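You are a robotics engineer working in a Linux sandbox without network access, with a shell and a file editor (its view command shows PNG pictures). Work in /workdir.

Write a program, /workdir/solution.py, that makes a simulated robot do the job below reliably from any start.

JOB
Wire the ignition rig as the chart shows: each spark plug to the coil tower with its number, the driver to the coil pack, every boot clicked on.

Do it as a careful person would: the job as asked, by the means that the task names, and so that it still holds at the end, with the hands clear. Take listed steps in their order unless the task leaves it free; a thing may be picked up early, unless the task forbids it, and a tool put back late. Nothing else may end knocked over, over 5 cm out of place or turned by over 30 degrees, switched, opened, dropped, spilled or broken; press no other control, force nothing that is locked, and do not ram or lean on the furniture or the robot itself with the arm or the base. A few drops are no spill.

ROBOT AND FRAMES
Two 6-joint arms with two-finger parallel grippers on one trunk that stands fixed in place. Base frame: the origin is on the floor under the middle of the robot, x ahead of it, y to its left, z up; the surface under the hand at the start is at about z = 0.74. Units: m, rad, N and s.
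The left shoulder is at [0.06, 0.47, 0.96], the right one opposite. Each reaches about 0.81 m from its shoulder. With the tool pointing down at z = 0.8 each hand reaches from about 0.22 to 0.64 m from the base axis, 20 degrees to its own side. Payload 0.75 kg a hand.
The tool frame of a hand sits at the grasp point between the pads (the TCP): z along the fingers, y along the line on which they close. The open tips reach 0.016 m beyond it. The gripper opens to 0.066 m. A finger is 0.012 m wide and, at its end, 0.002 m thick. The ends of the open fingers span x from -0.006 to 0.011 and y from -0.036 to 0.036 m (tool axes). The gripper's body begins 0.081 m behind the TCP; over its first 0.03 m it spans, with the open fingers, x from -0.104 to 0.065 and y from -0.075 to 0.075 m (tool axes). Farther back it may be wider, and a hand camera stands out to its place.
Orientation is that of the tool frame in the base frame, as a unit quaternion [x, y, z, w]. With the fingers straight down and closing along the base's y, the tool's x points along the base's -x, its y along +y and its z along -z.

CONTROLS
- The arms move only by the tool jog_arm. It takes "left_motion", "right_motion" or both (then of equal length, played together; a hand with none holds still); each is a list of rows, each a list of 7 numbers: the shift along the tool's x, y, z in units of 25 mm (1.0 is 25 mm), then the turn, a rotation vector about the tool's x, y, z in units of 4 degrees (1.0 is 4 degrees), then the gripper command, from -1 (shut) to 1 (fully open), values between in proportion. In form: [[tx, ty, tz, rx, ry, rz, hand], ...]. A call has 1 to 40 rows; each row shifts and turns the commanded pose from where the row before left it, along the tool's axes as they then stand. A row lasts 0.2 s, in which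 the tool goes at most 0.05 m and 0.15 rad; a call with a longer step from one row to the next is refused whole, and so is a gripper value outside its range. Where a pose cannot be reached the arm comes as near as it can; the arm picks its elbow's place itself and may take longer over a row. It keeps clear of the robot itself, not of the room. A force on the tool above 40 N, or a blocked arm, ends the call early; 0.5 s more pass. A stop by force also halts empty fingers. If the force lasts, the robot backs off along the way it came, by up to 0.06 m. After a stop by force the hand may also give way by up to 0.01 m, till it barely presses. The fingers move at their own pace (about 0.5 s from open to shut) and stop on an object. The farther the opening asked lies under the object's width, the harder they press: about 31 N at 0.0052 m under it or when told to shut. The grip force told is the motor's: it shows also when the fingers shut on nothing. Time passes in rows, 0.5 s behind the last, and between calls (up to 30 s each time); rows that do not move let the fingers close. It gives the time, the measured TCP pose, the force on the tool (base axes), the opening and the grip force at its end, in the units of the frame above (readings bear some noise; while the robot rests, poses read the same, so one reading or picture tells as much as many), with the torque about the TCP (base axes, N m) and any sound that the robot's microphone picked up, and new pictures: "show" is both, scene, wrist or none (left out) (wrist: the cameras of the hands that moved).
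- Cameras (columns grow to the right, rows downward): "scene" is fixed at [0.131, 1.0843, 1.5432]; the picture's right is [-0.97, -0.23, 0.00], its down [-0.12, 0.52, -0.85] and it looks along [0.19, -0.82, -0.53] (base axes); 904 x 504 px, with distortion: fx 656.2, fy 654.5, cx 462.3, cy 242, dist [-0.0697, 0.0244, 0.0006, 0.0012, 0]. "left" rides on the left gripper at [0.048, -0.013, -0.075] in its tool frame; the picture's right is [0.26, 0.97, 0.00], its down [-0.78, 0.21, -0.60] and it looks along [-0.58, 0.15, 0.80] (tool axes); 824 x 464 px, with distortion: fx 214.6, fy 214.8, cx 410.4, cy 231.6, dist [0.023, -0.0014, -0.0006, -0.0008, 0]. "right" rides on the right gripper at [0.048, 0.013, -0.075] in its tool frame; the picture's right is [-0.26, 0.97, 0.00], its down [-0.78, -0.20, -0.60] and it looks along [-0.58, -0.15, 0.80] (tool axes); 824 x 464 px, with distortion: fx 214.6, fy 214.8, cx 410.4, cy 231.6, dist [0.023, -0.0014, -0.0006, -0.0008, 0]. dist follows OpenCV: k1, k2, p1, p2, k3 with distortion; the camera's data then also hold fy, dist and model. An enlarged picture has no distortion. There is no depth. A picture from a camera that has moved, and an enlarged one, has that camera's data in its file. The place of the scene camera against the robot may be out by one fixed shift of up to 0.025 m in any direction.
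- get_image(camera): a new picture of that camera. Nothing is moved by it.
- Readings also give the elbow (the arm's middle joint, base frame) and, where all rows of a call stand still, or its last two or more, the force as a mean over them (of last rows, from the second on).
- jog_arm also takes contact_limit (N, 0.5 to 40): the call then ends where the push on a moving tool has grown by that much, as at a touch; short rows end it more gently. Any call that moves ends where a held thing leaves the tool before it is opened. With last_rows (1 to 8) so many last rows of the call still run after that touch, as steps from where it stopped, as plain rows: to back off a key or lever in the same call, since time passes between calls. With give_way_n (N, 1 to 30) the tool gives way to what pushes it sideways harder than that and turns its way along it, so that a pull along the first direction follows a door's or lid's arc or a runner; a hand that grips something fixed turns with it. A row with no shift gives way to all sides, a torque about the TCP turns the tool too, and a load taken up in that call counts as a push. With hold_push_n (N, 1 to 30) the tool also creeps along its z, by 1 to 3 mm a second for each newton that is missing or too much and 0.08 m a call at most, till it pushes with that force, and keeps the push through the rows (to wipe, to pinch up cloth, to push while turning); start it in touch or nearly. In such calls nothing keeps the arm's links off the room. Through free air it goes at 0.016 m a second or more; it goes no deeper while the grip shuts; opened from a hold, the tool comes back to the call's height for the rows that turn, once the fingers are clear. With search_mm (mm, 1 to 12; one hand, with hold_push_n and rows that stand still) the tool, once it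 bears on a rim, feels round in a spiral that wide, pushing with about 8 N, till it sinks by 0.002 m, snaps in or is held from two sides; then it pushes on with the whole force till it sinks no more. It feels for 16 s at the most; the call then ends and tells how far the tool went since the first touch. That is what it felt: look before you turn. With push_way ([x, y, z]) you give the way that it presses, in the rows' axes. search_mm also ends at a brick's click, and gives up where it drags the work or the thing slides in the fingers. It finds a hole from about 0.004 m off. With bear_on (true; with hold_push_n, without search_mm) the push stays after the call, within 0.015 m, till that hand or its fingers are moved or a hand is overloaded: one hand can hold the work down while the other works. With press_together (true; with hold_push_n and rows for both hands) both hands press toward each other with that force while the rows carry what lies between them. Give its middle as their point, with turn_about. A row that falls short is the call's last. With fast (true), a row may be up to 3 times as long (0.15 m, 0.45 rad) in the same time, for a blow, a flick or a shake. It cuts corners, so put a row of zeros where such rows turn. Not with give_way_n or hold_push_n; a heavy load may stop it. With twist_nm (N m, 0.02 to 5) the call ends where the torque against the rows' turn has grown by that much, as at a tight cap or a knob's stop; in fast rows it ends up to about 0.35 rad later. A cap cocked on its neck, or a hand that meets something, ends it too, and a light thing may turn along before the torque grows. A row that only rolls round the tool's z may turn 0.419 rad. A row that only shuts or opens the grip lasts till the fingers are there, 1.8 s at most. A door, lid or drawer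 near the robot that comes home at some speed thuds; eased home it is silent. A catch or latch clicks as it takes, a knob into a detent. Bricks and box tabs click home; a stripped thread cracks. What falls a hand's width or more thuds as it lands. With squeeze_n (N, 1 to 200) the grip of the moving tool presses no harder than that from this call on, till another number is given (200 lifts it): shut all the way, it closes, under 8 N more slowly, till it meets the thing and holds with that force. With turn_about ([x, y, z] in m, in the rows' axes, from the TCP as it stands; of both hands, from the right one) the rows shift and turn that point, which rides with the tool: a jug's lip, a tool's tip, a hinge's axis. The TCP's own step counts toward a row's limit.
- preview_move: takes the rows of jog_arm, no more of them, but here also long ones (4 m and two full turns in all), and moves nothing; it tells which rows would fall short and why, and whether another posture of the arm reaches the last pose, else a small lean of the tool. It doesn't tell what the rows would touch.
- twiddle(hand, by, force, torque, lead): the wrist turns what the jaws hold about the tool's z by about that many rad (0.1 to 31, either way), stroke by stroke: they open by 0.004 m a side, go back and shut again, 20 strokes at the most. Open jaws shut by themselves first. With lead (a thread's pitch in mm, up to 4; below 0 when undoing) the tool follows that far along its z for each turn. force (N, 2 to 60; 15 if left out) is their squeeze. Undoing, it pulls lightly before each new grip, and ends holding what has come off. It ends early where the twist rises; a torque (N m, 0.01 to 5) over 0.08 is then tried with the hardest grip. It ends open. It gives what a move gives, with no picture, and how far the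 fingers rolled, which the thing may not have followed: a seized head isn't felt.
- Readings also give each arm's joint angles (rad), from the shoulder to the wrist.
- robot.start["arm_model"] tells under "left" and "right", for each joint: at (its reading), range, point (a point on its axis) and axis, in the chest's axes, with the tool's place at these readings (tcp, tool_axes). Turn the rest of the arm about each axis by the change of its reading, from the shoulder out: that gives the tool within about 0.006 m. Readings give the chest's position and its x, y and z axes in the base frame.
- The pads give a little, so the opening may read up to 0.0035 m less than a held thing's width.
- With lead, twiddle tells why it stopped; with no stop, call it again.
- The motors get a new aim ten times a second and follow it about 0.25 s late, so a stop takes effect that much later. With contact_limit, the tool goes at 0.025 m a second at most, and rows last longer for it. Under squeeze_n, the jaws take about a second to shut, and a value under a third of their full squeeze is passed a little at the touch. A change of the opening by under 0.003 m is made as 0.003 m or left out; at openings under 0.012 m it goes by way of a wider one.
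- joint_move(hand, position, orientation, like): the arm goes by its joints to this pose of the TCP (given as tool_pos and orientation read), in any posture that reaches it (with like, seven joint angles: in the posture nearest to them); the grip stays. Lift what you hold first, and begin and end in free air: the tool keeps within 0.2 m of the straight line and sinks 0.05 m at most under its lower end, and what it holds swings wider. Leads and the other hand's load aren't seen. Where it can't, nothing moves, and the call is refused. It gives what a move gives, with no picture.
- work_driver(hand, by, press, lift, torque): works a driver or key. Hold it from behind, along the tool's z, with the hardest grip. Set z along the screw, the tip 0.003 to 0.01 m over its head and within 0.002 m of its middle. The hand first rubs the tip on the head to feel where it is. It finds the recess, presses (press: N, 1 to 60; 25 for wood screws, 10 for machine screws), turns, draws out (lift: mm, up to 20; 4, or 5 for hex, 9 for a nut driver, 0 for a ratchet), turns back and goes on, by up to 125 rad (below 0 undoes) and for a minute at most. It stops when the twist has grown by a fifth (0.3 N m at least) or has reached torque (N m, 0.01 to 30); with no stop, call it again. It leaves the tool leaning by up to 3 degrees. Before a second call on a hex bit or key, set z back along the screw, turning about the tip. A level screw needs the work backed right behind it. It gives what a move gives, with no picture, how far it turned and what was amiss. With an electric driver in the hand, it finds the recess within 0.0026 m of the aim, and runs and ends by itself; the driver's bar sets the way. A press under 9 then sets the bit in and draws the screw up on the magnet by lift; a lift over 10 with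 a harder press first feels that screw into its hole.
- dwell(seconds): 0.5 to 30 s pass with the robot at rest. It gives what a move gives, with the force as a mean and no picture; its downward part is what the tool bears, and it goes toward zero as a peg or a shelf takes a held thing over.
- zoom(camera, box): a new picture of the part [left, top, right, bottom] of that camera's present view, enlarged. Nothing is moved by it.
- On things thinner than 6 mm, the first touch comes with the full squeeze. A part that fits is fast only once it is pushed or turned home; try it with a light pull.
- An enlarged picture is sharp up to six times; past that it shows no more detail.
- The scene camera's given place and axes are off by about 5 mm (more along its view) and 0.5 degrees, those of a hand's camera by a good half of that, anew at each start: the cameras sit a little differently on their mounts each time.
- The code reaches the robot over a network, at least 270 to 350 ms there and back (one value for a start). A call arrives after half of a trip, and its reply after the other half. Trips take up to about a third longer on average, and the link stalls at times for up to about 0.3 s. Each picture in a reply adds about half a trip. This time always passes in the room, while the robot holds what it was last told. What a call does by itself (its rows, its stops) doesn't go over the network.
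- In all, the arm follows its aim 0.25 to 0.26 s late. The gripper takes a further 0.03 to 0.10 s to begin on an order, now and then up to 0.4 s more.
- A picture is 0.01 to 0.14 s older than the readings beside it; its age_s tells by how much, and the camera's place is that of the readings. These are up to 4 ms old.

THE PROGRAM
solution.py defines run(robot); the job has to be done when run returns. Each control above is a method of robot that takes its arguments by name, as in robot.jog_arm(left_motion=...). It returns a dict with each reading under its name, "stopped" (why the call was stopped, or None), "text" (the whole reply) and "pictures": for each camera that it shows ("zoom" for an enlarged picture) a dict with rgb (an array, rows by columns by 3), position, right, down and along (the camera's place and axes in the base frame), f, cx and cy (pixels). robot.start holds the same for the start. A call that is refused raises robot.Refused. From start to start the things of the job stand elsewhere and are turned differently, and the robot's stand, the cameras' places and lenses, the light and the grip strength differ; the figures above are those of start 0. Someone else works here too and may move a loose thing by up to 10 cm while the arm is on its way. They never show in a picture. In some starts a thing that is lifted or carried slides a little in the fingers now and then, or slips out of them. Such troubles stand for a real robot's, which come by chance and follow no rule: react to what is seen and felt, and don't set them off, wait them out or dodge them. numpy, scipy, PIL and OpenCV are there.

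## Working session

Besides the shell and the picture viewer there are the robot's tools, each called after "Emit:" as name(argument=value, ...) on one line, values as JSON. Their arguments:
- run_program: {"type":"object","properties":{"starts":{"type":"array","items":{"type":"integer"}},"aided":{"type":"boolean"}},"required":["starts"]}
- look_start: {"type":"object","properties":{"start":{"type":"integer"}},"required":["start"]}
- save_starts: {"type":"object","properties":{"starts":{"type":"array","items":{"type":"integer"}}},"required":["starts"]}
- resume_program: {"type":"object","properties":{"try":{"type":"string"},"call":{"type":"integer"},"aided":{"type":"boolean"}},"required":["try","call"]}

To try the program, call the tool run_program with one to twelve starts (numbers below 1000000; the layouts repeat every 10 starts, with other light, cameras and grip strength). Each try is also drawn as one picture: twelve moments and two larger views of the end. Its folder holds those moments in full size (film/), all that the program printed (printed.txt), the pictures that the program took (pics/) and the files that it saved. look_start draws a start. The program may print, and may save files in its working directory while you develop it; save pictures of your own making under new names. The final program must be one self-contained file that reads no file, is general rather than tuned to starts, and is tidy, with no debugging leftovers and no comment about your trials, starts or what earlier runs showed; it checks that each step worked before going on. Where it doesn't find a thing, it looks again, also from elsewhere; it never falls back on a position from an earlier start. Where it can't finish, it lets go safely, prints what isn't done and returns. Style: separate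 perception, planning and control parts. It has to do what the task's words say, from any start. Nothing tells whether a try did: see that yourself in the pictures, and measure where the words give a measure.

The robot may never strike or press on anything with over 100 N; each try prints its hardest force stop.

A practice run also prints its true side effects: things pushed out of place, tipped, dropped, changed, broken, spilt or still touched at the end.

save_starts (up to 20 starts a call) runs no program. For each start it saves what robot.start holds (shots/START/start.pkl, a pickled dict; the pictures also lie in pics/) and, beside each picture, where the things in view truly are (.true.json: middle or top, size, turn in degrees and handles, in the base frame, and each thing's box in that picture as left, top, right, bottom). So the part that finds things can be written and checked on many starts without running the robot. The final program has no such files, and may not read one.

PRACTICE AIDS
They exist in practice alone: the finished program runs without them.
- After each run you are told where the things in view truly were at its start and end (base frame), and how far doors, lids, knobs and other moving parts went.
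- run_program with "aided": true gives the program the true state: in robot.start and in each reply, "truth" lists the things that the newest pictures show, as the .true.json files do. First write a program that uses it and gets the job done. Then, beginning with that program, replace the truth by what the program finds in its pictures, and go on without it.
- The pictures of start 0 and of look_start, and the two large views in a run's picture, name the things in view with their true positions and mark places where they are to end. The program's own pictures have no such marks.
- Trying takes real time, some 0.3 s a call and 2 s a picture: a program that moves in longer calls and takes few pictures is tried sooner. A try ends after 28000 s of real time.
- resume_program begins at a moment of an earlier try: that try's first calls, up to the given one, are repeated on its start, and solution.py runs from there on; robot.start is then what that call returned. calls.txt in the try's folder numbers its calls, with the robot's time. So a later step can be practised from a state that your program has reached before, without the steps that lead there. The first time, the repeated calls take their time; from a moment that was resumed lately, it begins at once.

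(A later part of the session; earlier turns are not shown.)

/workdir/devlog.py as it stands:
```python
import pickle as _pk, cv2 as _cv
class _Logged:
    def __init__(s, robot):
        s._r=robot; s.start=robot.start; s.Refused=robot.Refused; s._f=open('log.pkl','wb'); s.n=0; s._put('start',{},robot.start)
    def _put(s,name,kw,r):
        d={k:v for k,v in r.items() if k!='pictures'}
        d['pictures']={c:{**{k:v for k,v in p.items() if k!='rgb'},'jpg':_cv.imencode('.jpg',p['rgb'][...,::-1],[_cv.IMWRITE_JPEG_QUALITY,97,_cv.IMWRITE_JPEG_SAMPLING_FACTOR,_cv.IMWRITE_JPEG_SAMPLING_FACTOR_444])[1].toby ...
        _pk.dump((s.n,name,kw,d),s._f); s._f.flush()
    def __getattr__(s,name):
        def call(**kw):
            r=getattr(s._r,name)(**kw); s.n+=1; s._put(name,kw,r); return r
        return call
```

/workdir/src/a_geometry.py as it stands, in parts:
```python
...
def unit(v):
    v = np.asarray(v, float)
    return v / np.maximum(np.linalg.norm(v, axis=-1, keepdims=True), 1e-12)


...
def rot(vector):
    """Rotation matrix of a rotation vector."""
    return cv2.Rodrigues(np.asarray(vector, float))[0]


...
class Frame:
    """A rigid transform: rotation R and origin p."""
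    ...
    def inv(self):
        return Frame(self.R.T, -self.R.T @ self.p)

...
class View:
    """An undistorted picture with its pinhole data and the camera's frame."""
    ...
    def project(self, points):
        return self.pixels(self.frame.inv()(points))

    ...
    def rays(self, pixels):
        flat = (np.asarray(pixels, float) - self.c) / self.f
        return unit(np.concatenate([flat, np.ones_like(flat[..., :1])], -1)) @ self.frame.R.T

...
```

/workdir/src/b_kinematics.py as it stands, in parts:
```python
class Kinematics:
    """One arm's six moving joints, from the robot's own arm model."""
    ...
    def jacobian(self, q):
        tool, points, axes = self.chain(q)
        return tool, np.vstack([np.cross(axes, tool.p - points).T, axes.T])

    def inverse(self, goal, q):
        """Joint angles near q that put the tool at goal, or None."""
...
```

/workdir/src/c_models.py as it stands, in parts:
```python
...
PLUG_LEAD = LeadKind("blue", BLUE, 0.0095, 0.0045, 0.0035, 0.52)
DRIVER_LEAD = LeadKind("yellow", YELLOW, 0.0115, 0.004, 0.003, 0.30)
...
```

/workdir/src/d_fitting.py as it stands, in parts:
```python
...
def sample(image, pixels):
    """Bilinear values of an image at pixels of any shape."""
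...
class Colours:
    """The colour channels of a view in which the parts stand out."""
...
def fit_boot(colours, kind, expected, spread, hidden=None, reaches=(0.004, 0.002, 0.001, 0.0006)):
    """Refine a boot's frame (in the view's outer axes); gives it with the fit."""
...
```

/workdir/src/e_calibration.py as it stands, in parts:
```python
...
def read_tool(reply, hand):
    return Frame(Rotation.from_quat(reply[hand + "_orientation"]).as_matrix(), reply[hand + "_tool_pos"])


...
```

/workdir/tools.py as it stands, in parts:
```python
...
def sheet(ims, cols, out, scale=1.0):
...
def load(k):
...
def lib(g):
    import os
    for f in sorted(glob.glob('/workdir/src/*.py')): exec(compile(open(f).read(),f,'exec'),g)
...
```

View /workdir/view/a.jpg

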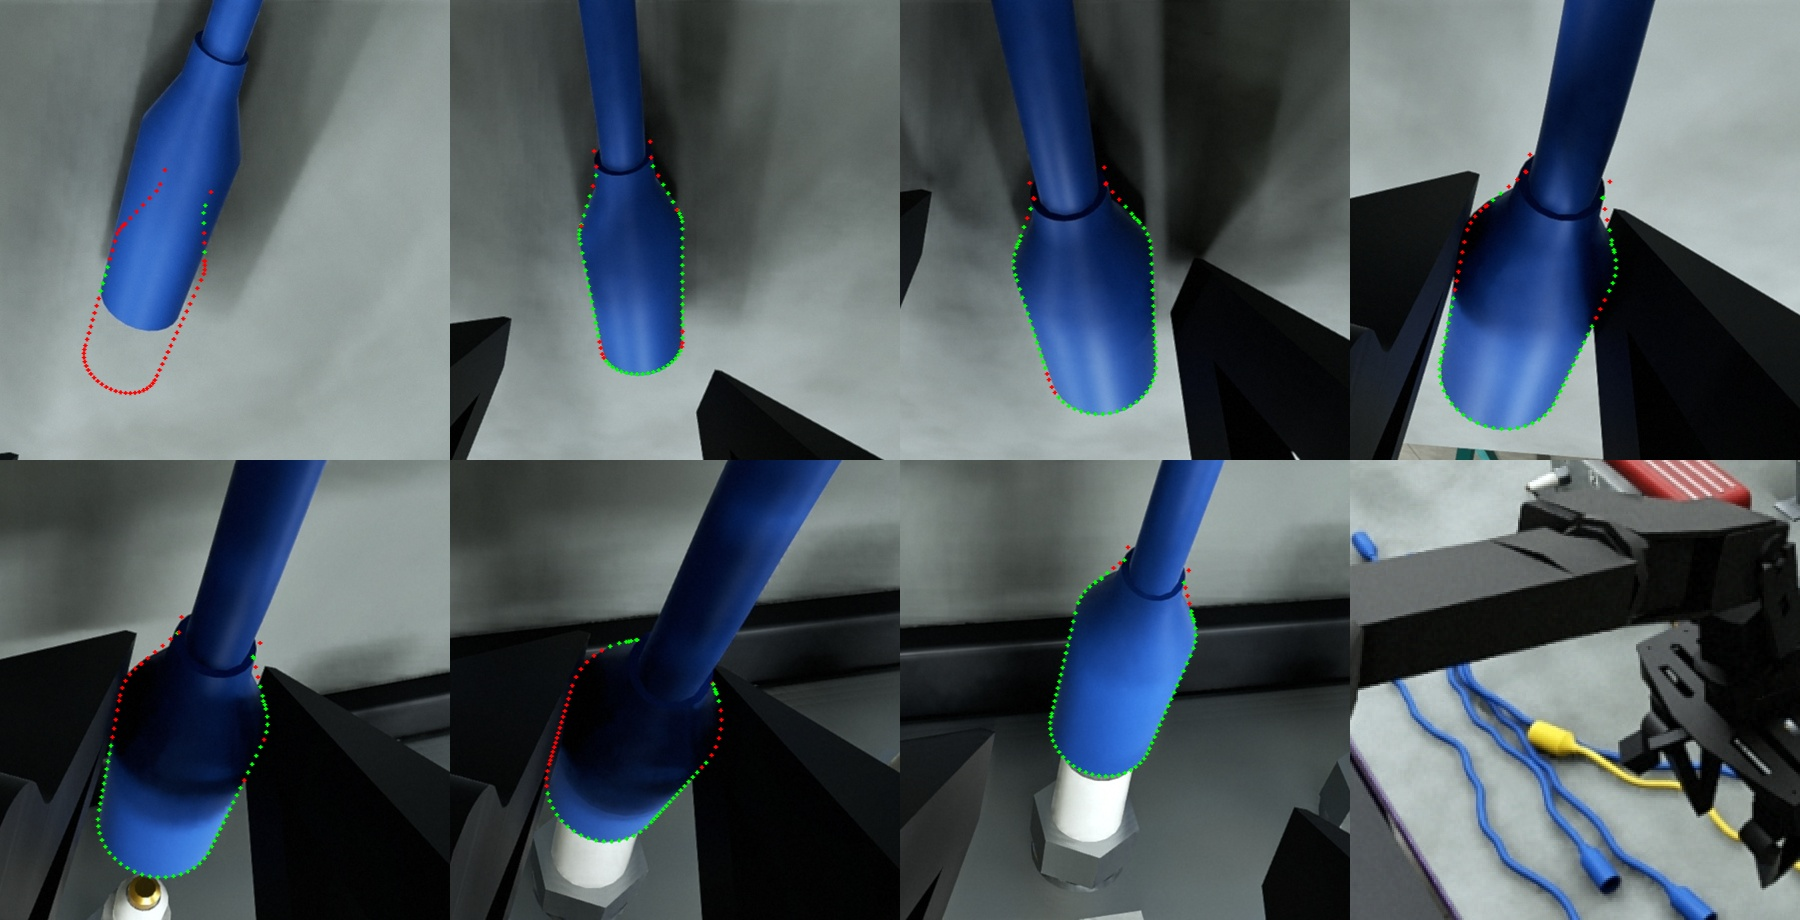

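```bash
cd /workdir; cat > t10.py <<'E'
from tools import *
lib(globals())
def lagdata(run,h):
    A=load(run); s=A[0][3]
    K=Kinematics(s['arm_model'][h],Frame(np.array(s['chest axes']).T,s['chest position'])); cmd=K.tool; out=[]
    for n,name,kw,r in A:
        if h+'_motion' in kw:
            for row in kw[h+'_motion']: cmd=cmd@Frame(rot(np.radians(np.array(row[3:6])*4)),np.array(row[:3])*.025)
            q=np.array(r[h+'_joint angles'])[K.MOVING]
            if r['stopped']: cmd=read_tool(r,h); continue
            out.append((n,q,K.inverse(cmd,q)-q,K.jacobian(q)[1],np.r_[r[h+'_wrist_force'],r[h+'_torque']]))
    return out
if __name__=='__main__':
  import sys
  D=sum((lagdata(*a.split('/')) for a in sys.argv[1:]),[])
  for lam in(.01,.03,.05,.07,.1,.15,.3,1):
   for mu in(1e-4,.02,.05,.1):
    M=[];b=[]
    for n,q,lag,J,w in D:
        S=np.diag([1,1,1,lam,lam,lam])**2
        P=S@J@np.linalg.inv(J.T@S@J+mu**2*np.eye(6)); W=np.r_[1,1,1,20,20,20][:,None]
        M.append(np.c_[P*lag,P]*W);b.append(-w*W[:,0])
    M=np.vstack(M);b=np.concatenate(b);x=np.linalg.lstsq(M,b,rcond=None)[0]
    r=(b-M@x).reshape(-1,6).std(0)
    if r.mean()<4: print(lam,mu,r,x[:6].round(),x[6:])
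E
python3 t10.py 4/left 5/left 5/right
cat > t11.py <<'E'
from tools import *
lib(globals())
def blobfit(v,px,kind,dirpx,dist):
    v.frame=Frame(); c=v.rays(px)*dist; d=unit(v.rays(dirpx)*dist-c); y=unit(np.cross(c,d))
    b=Frame(np.c_[d,y,np.cross(d,y)],c+d*.018)
    for r in range(3): b,fit=fit_boot(Colours(v),kind,b,np.diag([.02]*3+[.3]*3)**2,reaches=(.006,.004,.002,.001,.0006))
    print(b.p,fit.matched.sum(),len(fit.matched))
    e=b.inv().p; n=unit(np.cross(X,e)); s=14
    u,t=np.meshgrid(np.arange(60*s)/s/1e3-.055,np.arange(30*s)/s/1e3-.015)
    im=sample(v.rgb[...,::-1].copy(),v.project(b(u[...,None]*X+t[...,None]*n))); im[::5*s,::3]=(0,0,255); im[::3,::5*s]=(0,0,255); print(unit(e))
    return im
A=load('3:2'); V=lambda L,i:View(L[i][3]['pictures']['zoom'])
import json
def F(n):
    p=json.load(open(f'runs/002_start9/pics/{n}_zoom.json')); p['rgb']=cv2.imread(f'runs/002_start9/pics/{n}_zoom.png')[...,::-1]; return View(p)
sheet([blobfit(V(A,39),(725,162),PLUG_LEAD,(760,182),.22),blobfit(V(A,70),(175,184),PLUG_LEAD,(145,186),.23),blobfit(V(A,58),(322,166),DRIVER_LEAD,(360,162),.21),blobfit(F('015'),(350,212),DRIVER_LEAD,(290,243),.17)],2,'view/a.jpg')
E
python3 t11.py
```

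```text
0.01 0.0001 [6.28 6.49 2.4  3.47 2.58 2.33] [ 5. 12.  9.  1.  8. -1.] [ 0.06 -0.02 -0.42 -0.05 -0.21 -0.01]
0.01 0.02 [3.11 3.88 1.72 3.44 2.52 2.59] [ 16. 103. 340.  46. 199.  40.] [ 0.12  0.38 -1.67  0.16  0.08 -0.08]
0.01 0.05 [2.92 3.49 2.   3.19 2.24 2.12] [-26. 110. 477. 137. 324. 100.] [ 0.19  0.49 -1.98  0.45  0.24 -0.1 ]
0.01 0.1 [2.91 3.53 1.85 3.34 2.37 2.21] [-24. 122. 523. 167. 349. 111.] [ 0.24  0.32 -1.57  0.01 -0.54 -0.24]
0.03 0.0001 [6.28 6.49 2.4  3.47 2.58 2.33] [ 5. 12.  9.  1.  8. -1.] [ 0.06 -0.02 -0.42 -0.05 -0.21 -0.01]
0.03 0.02 [5.56 5.92 1.9  3.77 2.72 2.6 ] [23. 40. 54.  6. 20.  2.] [ 0.08 -0.03 -0.78 -0.06 -0.27 -0.02]
0.03 0.05 [3.46 4.23 1.54 3.6  2.67 2.78] [ 26. 100. 292.  35. 136.  32.] [ 0.12  0.34 -1.56  0.11 -0.04 -0.08]
0.03 0.1 [2.96 3.51 1.9  3.1  2.19 2.16] [-18. 120. 513.  93. 354.  76.] [ 0.13  0.61 -2.28  0.41  0.44 -0.17]
0.05 0.0001 [6.28 6.49 2.4  3.47 2.58 2.33] [ 5. 12.  9.  1.  8. -1.] [ 0.06 -0.02 -0.42 -0.05 -0.21 -0.01]
0.05 0.02 [6.01 6.27 2.2  3.59 2.61 2.44] [12. 22. 24.  3. 13. -1.] [ 0.06 -0.07 -0.62 -0.07 -0.26 -0.01]
0.05 0.05 [4.76 5.31 1.53 3.87 2.83 2.84] [ 33.  68. 129.  13.  38.  10.] [ 0.11  0.11 -1.07 -0.02 -0.23 -0.04]
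0.05 0.1 [3.23 3.92 1.57 3.37 2.48 2.66] [  9. 114. 406.  49. 199.  47.] [ 0.11  0.49 -1.98  0.21  0.13 -0.14]
0.07 0.0001 [6.28 6.49 2.4  3.47 2.58 2.33] [ 5. 12.  9.  1.  8. -1.] [ 0.06 -0.02 -0.42 -0.05 -0.21 -0.01]
0.07 0.02 [6.14 6.37 2.29 3.53 2.59 2.39] [ 9. 17. 17.  2. 10. -1.] [ 0.06 -0.06 -0.55 -0.07 -0.24 -0.01]
0.07 0.05 [5.43 5.82 1.82 3.79 2.74 2.68] [24. 45. 70.  7. 21.  3.] [ 0.09 -0.   -0.87 -0.05 -0.26 -0.03]
0.07 0.1 [3.87 4.53 1.39 3.63 2.72 2.98] [ 24.  99. 287.  28.  85.  29.] [ 0.12  0.35 -1.64  0.09 -0.1  -0.11]
0.1 0.0001 [6.28 6.49 2.4  3.47 2.58 2.33] [ 5. 12.  9.  1.  8. -1.] [ 0.06 -0.02 -0.42 -0.05 -0.21 -0.01]
0.1 0.02 [6.21 6.42 2.34 3.5  2.58 2.36] [ 7. 15. 13.  2.  9. -1.] [ 0.06 -0.05 -0.5  -0.06 -0.23 -0.01]
0.1 0.05 [5.83 6.12 2.08 3.65 2.65 2.53] [16. 29. 40.  4. 14.  0.] [ 0.07 -0.06 -0.74 -0.07 -0.26 -0.02]
0.1 0.1 [4.7  5.21 1.5  3.79 2.81 3.01] [ 27.  72. 172.  14.  33.  14.] [ 0.11  0.17 -1.28  0.   -0.21 -0.08]
0.15 0.0001 [6.28 6.49 2.4  3.47 2.58 2.33] [ 5. 12.  9.  1.  8. -1.] [ 0.06 -0.02 -0.42 -0.05 -0.21 -0.01]
0.15 0.02 [6.24 6.45 2.37 3.48 2.58 2.35] [ 6. 14. 11.  2.  8. -1.] [ 0.06 -0.04 -0.47 -0.06 -0.22 -0.01]
0.15 0.05 [6.06 6.29 2.24 3.55 2.59 2.44] [11. 20. 25.  3. 11. -1.] [ 0.07 -0.07 -0.65 -0.07 -0.26 -0.02]
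0.15 0.1 [5.43 5.78 1.86 3.73 2.71 2.83] [22. 44. 93.  6. 17.  6.] [ 0.1   0.03 -1.03 -0.04 -0.24 -0.06]
0.3 0.0001 [6.28 6.49 2.4  3.47 2.58 2.33] [ 5. 12.  9.  1.  8. -1.] [ 0.06 -0.02 -0.42 -0.05 -0.21 -0.01]
0.3 0.02 [6.27 6.47 2.39 3.47 2.58 2.34] [ 6. 13. 10.  2.  8. -1.] [ 0.06 -0.03 -0.45 -0.06 -0.22 -0.01]
0.3 0.05 [6.19 6.4  2.34 3.49 2.57 2.38] [ 7. 15. 16.  2.  9. -1.] [ 0.07 -0.05 -0.57 -0.06 -0.24 -0.02]
0.3 0.1 [5.95 6.18 2.21 3.55 2.56 2.6 ] [13. 23. 47.  3. 10.  1.] [ 0.09 -0.05 -0.85 -0.06 -0.25 -0.05]
1 0.0001 [6.28 6.49 2.4  3.47 2.58 2.33] [ 5. 12.  9.  1.  8. -1.] [ 0.06 -0.02 -0.42 -0.05 -0.21 -0.01]
1 0.02 [6.27 6.48 2.39 3.47 2.58 2.34] [ 5. 12. 10.  1.  8. -1.] [ 0.06 -0.03 -0.44 -0.06 -0.21 -0.01]
1 0.05 [6.23 6.43 2.37 3.47 2.57 2.37] [ 6. 14. 14.  2.  8. -1.] [ 0.07 -0.05 -0.53 -0.06 -0.24 -0.02]
1 0.1 [6.1  6.31 2.32 3.47 2.52 2.51] [ 9. 17. 34.  2.  8. -0.] [ 0.09 -0.05 -0.78 -0.06 -0.25 -0.04]
[ 0.14 -0.05  0.18] 60 77
[-0.64  0.13 -0.76]
[-0.12 -0.05  0.2 ] 54 76
[-0.61  0.3  -0.74]
[-0.02 -0.07  0.21] 55 74
[-0.08 -0.26 -0.96]
[-0.03 -0.04  0.18] 61 74
[-0.34  0.55 -0.76]
```

View /workdir/view/a.jpg

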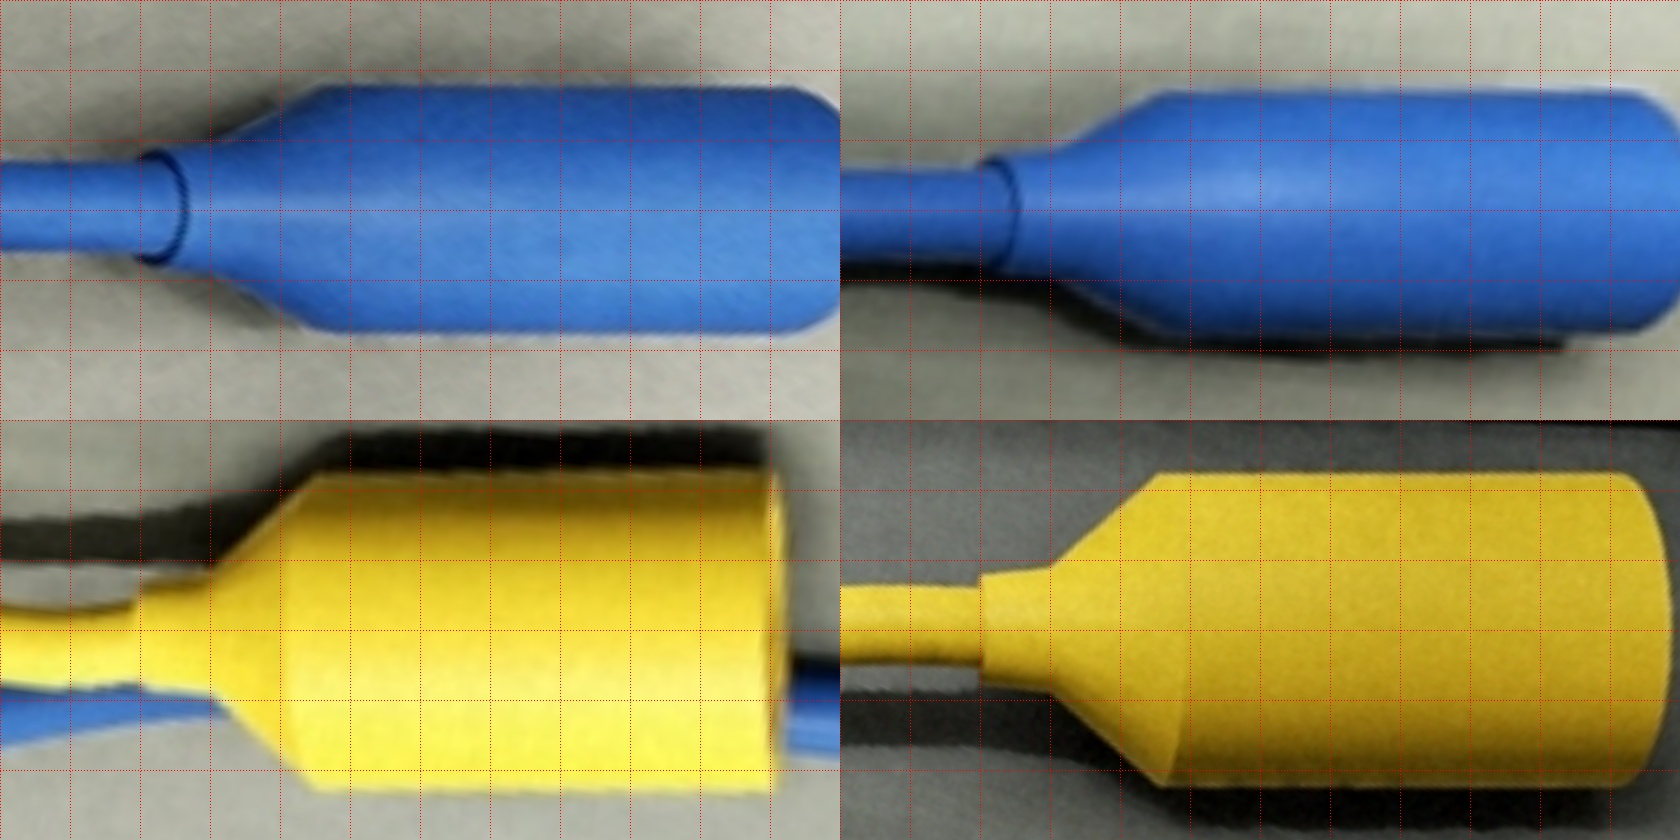

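```bash
cd /workdir && ls && wc -l src/*.py exp.py tools.py devlog.py && cat src/a_geometry.py src/b_kinematics.py src/c_models.py
```

```text
devlog.py
exp.py
pics
runs
shots
solution.py
src
start0
t1.py
t10.py
t11.py
t2.py
t3.py
t4.py
t5.py
t6.py
t7.py
t8.py
t9.py
tools.py
view
   94 src/a_geometry.py
   45 src/b_kinematics.py
  130 src/c_models.py
  200 src/d_fitting.py
  141 src/e_calibration.py
  158 src/m_arm.py
   69 exp.py
   52 tools.py
   12 devlog.py
  901 total
import itertools
from dataclasses import dataclass

import cv2
import numpy as np
from scipy import ndimage
from scipy.optimize import least_squares
from scipy.spatial import cKDTree
from scipy.spatial.transform import Rotation

# ======================================================================================
# Geometry
# ======================================================================================

X, Y, Z = np.eye(3)


def unit(v):
    v = np.asarray(v, float)
    return v / np.maximum(np.linalg.norm(v, axis=-1, keepdims=True), 1e-12)


def norm(v):
    return np.linalg.norm(v, axis=-1)


def rot(vector):
    """Rotation matrix of a rotation vector."""
    return cv2.Rodrigues(np.asarray(vector, float))[0]


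def rotvec(matrix):
    return Rotation.from_matrix(matrix).as_rotvec()


class Frame:
    """A rigid transform: rotation R and origin p."""

    def __init__(self, R=np.eye(3), p=(0.0, 0.0, 0.0)):
        self.R, self.p = np.array(R, float), np.array(p, float)

    def __matmul__(self, other):
        return Frame(self.R @ other.R, self.R @ other.p + self.p)

    def __call__(self, points):
        return np.asarray(points, float) @ self.R.T + self.p

    def inv(self):
        return Frame(self.R.T, -self.R.T @ self.p)

    def moved(self, shift=(0.0, 0.0, 0.0), turn=(0.0, 0.0, 0.0)):
        """Shifted, and turned about its own origin, both in the outer axes."""
        return Frame(rot(turn) @ self.R, self.p + shift)

    def to(self, other):
        """The shift and turn (six numbers) with which moved() gives the other frame."""
        return np.r_[other.p - self.p, rotvec(other.R @ self.R.T)]


class View:
    """An undistorted picture with its pinhole data and the camera's frame."""

    def __init__(self, picture):
        self.rgb = np.ascontiguousarray(picture["rgb"])
        self.f, self.c = float(picture["f"]), np.array([picture["cx"], picture["cy"]], float)
        if picture.get("dist") is not None:
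            lens = np.array([[self.f, 0, self.c[0]], [0, picture["fy"], self.c[1]], [0, 0, 1]])
            ideal = np.array([[self.f, 0, self.c[0]], [0, self.f, self.c[1]], [0, 0, 1]])
            self.rgb = cv2.undistort(self.rgb, lens, np.array(picture["dist"], float), None, ideal)
        axes = np.column_stack([picture[k] for k in ("right", "down", "along")])
        self.frame = Frame(Rotation.from_matrix(axes).as_matrix(), picture["position"])
        self.size = np.array(self.rgb.shape[1::-1])

    def pixels(self, local):
        """Pixels of points given in the camera's own frame."""
        return self.c + self.f * local[..., :2] / np.maximum(local[..., 2:], 1e-3)

    def project(self, points):
        return self.pixels(self.frame.inv()(points))

    def scale(self, points):
        """Pixels per metre at these points."""
        return self.f / np.maximum(self.frame.inv()(points)[..., 2], 1e-3)

    def rays(self, pixels):
        flat = (np.asarray(pixels, float) - self.c) / self.f
        return unit(np.concatenate([flat, np.ones_like(flat[..., :1])], -1)) @ self.frame.R.T

    def on_level(self, pixels, z):
        rays = self.rays(pixels)
        return self.frame.p + rays * ((z - self.frame.p[2]) / np.minimum(rays[..., 2:], -1e-3))

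    def inside(self, pixels, margin=0.0):
        return np.all((pixels >= margin) & (pixels <= self.size - 1 - margin), axis=-1)


class Kinematics:
    """One arm's six moving joints, from the robot's own arm model."""

    MOVING = [0, 1, 3, 4, 5, 6]

    def __init__(self, model, chest):
        take = lambda key: np.array(model[key], float)[self.MOVING]
        self.at, self.limits = take("at"), take("range")
        self.points, self.axes = chest(take("point")), unit(take("axis") @ chest.R.T)
        axes = Rotation.from_matrix(np.array(model["tool_axes"], float).T).as_matrix()
        self.tool = chest @ Frame(axes, model["tcp"])

    def chain(self, q):
        """The tool's frame and each joint's point and axis."""
        frame, points, axes = Frame(), [], []
        for point, axis, angle in zip(self.points, self.axes, q - self.at):
            points.append(frame(point))
            axes.append(frame.R @ axis)
            turn = rot(axis * angle)
            frame = frame @ Frame(turn, point - turn @ point)
        return frame @ self.tool, np.array(points), np.array(axes)

    def forward(self, q):
        return self.chain(q)[0]

    def jacobian(self, q):
        tool, points, axes = self.chain(q)
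        return tool, np.vstack([np.cross(axes, tool.p - points).T, axes.T])

    def inverse(self, goal, q):
        """Joint angles near q that put the tool at goal, or None."""
        for _ in range(40):
            tool, jacobian = self.jacobian(q)
            error = tool.to(goal)
            if norm(error) < 1e-6:
                return q
            step = np.linalg.solve(jacobian.T @ jacobian + 1e-6 * np.eye(6), jacobian.T @ error)
            q = q + step * min(1.0, 0.4 / np.abs(step).max())
        return None

    def margin(self, q):
        """Each joint's distance from the ends of its range."""
        return np.minimum(q - self.limits[:, 0], self.limits[:, 1] - q)


# ======================================================================================
# Shapes of the parts
# ======================================================================================
# The rig's frame has its origin at the tip of the leftmost coil tower, x along the posts
# into the rig, y to the left and z up. A boot's frame has its origin in the middle of
# the mouth and x pointing out of it.

POST_Y = np.array([0.31, 0.24, 0.17, 0.10, 0.0, -0.042, -0.084, -0.126, -0.174, -0.30])
PLUGS, TOWERS, COIL_IN, DRIVER = (0, 1, 2, 3), (4, 5, 6, 7), 8, 9
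TIPS = np.outer(POST_Y, Y)
BRASS, BRASS_RADIUS = TIPS + 0.0015 * X, 0.003
STEM_LENGTH = 0.016
BENCH_Z = -0.052
ENGINE_FACE, COIL_FACE, COIL_TOP = 0.0502, 0.0342, 0.038
LIGHT, DARK, BLUE, YELLOW = range(4)


@dataclass(frozen=True)
class LeadKind:
    name: str
    channel: int
    boot_radius: float
    neck_radius: float
    wire_radius: float
    wire_length: float

    @property
    def profile(self):
        """Radius of a boot along its x."""
        return np.array([(-BOOT_LENGTH, self.neck_radius), (-0.041, self.neck_radius),
                         (-BARREL_LENGTH, self.boot_radius), (0.0, self.boot_radius)])


BOOT_LENGTH, BARREL_LENGTH = 0.046, 0.030
PLUG_LEAD = LeadKind("blue", BLUE, 0.0095, 0.0045, 0.0035, 0.52)
DRIVER_LEAD = LeadKind("yellow", YELLOW, 0.0115, 0.004, 0.003, 0.30)


def label_centre(post):
    return TIPS[post] + ((ENGINE_FACE, 0, 0.0266) if post in PLUGS else (COIL_FACE, 0, 0.0228))


def top_label_centre(post):
    return TIPS[post] + (0.0528, 0, COIL_TOP)


def edge_rows(points, tangents, outward, channel):
    """Outline samples, a row each: point, tangent, way out of the bright side, channel."""
    points = np.atleast_2d(points)
    wide = lambda v: np.broadcast_to(v, points.shape)
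    return np.c_[points, wide(tangents), wide(outward), np.full(len(points), channel)]


def straight_edge(start, end, outward, channel, count):
    start, end = np.asarray(start, float), np.asarray(end, float)
    share = (np.arange(count)[:, None] + 0.5) / count
    return edge_rows(start + share * (end - start), unit(end - start), outward, channel)


def rectangle_edges(centre, half_a, half_b, along_a=5, along_b=5):
    sides = [(half_a, half_b, along_b), (-half_a, half_b, along_b),
             (half_b, half_a, along_a), (-half_b, half_a, along_a)]
    return np.vstack([straight_edge(centre + out - run, centre + out + run, unit(out), LIGHT, count)
                      for out, run, count in sides])


def flank_edges(start, end, eye, channel, count):
    """The two outline lines of a cone about x between two (x, radius) pairs."""
    slope = (end[1] - start[1]) / (end[0] - start[0])
    cosine = (start[1] + slope * (eye[0] - start[0])) / max(np.hypot(eye[1], eye[2]), 1e-9)
    if abs(cosine) > 0.98:
        return np.zeros((0, 10))
    rows = []
    for side in (1, -1):
        angle = np.arctan2(eye[2], eye[1]) + side * np.arccos(cosine)
        out = np.cos(angle) * Y + np.sin(angle) * Z
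        rows.append(straight_edge(start[0] * X + start[1] * out, end[0] * X + end[1] * out,
                                  unit(out - slope * X), channel, count))
    return np.vstack(rows)


def flat_rig_edges():
    rows = [rectangle_edges(label_centre(p), 0.010 * Y, 0.010 * Z) for p in PLUGS]
    rows += [rectangle_edges(label_centre(p), 0.0092 * Y, 0.0083 * Z) for p in TOWERS]
    rows += [rectangle_edges(top_label_centre(p), 0.0114 * X, 0.0112 * Y) for p in TOWERS]
    for post, y, z in ((COIL_IN, 0.0069, 0.0227), (DRIVER, 0.0062, 0.0243)):  # the letters I
        rows.append(rectangle_edges(TIPS[post] + (COIL_FACE, y, z), 0.0014 * Y, 0.0066 * Z, 1, 4))
    for post, y, z, out in ((COIL_IN, 0.0031, 0.0227, Y), (COIL_IN, -0.0083, 0.0227, -Y),
                            (DRIVER, 0.0349, 0.0243, Y), (DRIVER, 0.0212, 0.0243, Y),
                            (DRIVER, -0.0104, 0.0243, Y), (DRIVER, -0.0231, 0.0243, Y)):
        middle = TIPS[post] + (COIL_FACE, y, z)  # upright strokes of the other letters
        rows.append(straight_edge(middle - 0.006 * Z, middle + 0.006 * Z, out, LIGHT, 4))
    rows.append(straight_edge((0.032, -0.37, BENCH_Z), (0.032, 0.38, BENCH_Z), -X, DARK, 40))
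    return np.vstack(rows)


FLAT_RIG_EDGES = flat_rig_edges()


def rig_outline(eye):
    rows = [FLAT_RIG_EDGES]
    for posts, parts in ((PLUGS, ((0.007, 0.014, 0.005), (0.017, 0.035, 0.007))),
                         ((COIL_IN, DRIVER), ((0.007, 0.014, 0.007), (0.017, 0.033, 0.013)))):
        for post, (near, far, radius) in itertools.product(posts, parts):
            flanks = flank_edges((near, radius), (far, radius), eye - TIPS[post], LIGHT,
                                 round((far - near) / 0.003))
            flanks[:, :3] += TIPS[post]
            rows.append(flanks)
    return np.vstack(rows)


def boot_outline(kind, eye):
    """The silhouette of a boot, without what its own wire covers."""
    profile = kind.profile
    rows = [flank_edges(a, b, eye, kind.channel, round((b[0] - a[0]) / 0.002))
            for a, b in zip(profile[:-1], profile[1:])]
    angles = np.linspace(0, 2 * np.pi, 48, endpoint=False)
    out = np.outer(np.cos(angles), Y) + np.outer(np.sin(angles), Z)
    for x, way in ((0.0, X), (-BARREL_LENGTH, -X)):
        points, tangents = x * X + kind.boot_radius * out, np.cross(X, out)
        normals = unit(np.cross(tangents, points - eye))
        normals *= np.sign(np.sum(normals * (out + way), axis=1))[:, None]
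        rows.append(edge_rows(points, tangents, normals, kind.channel)[normals @ way > 0])
    rows = np.vstack(rows)
    beside = rows[:, :3] + 0.0002 * rows[:, 6:9]
    ray = beside[:, None] + unit(beside - eye)[:, None] * np.linspace(-0.04, 0.04, 41)[:, None]
    radius = np.interp(ray[..., 0], profile[:, 0], profile[:, 1], left=kind.wire_radius, right=0.0)
    return rows[~(norm(ray[..., 1:]) < radius).any(axis=1)]
```

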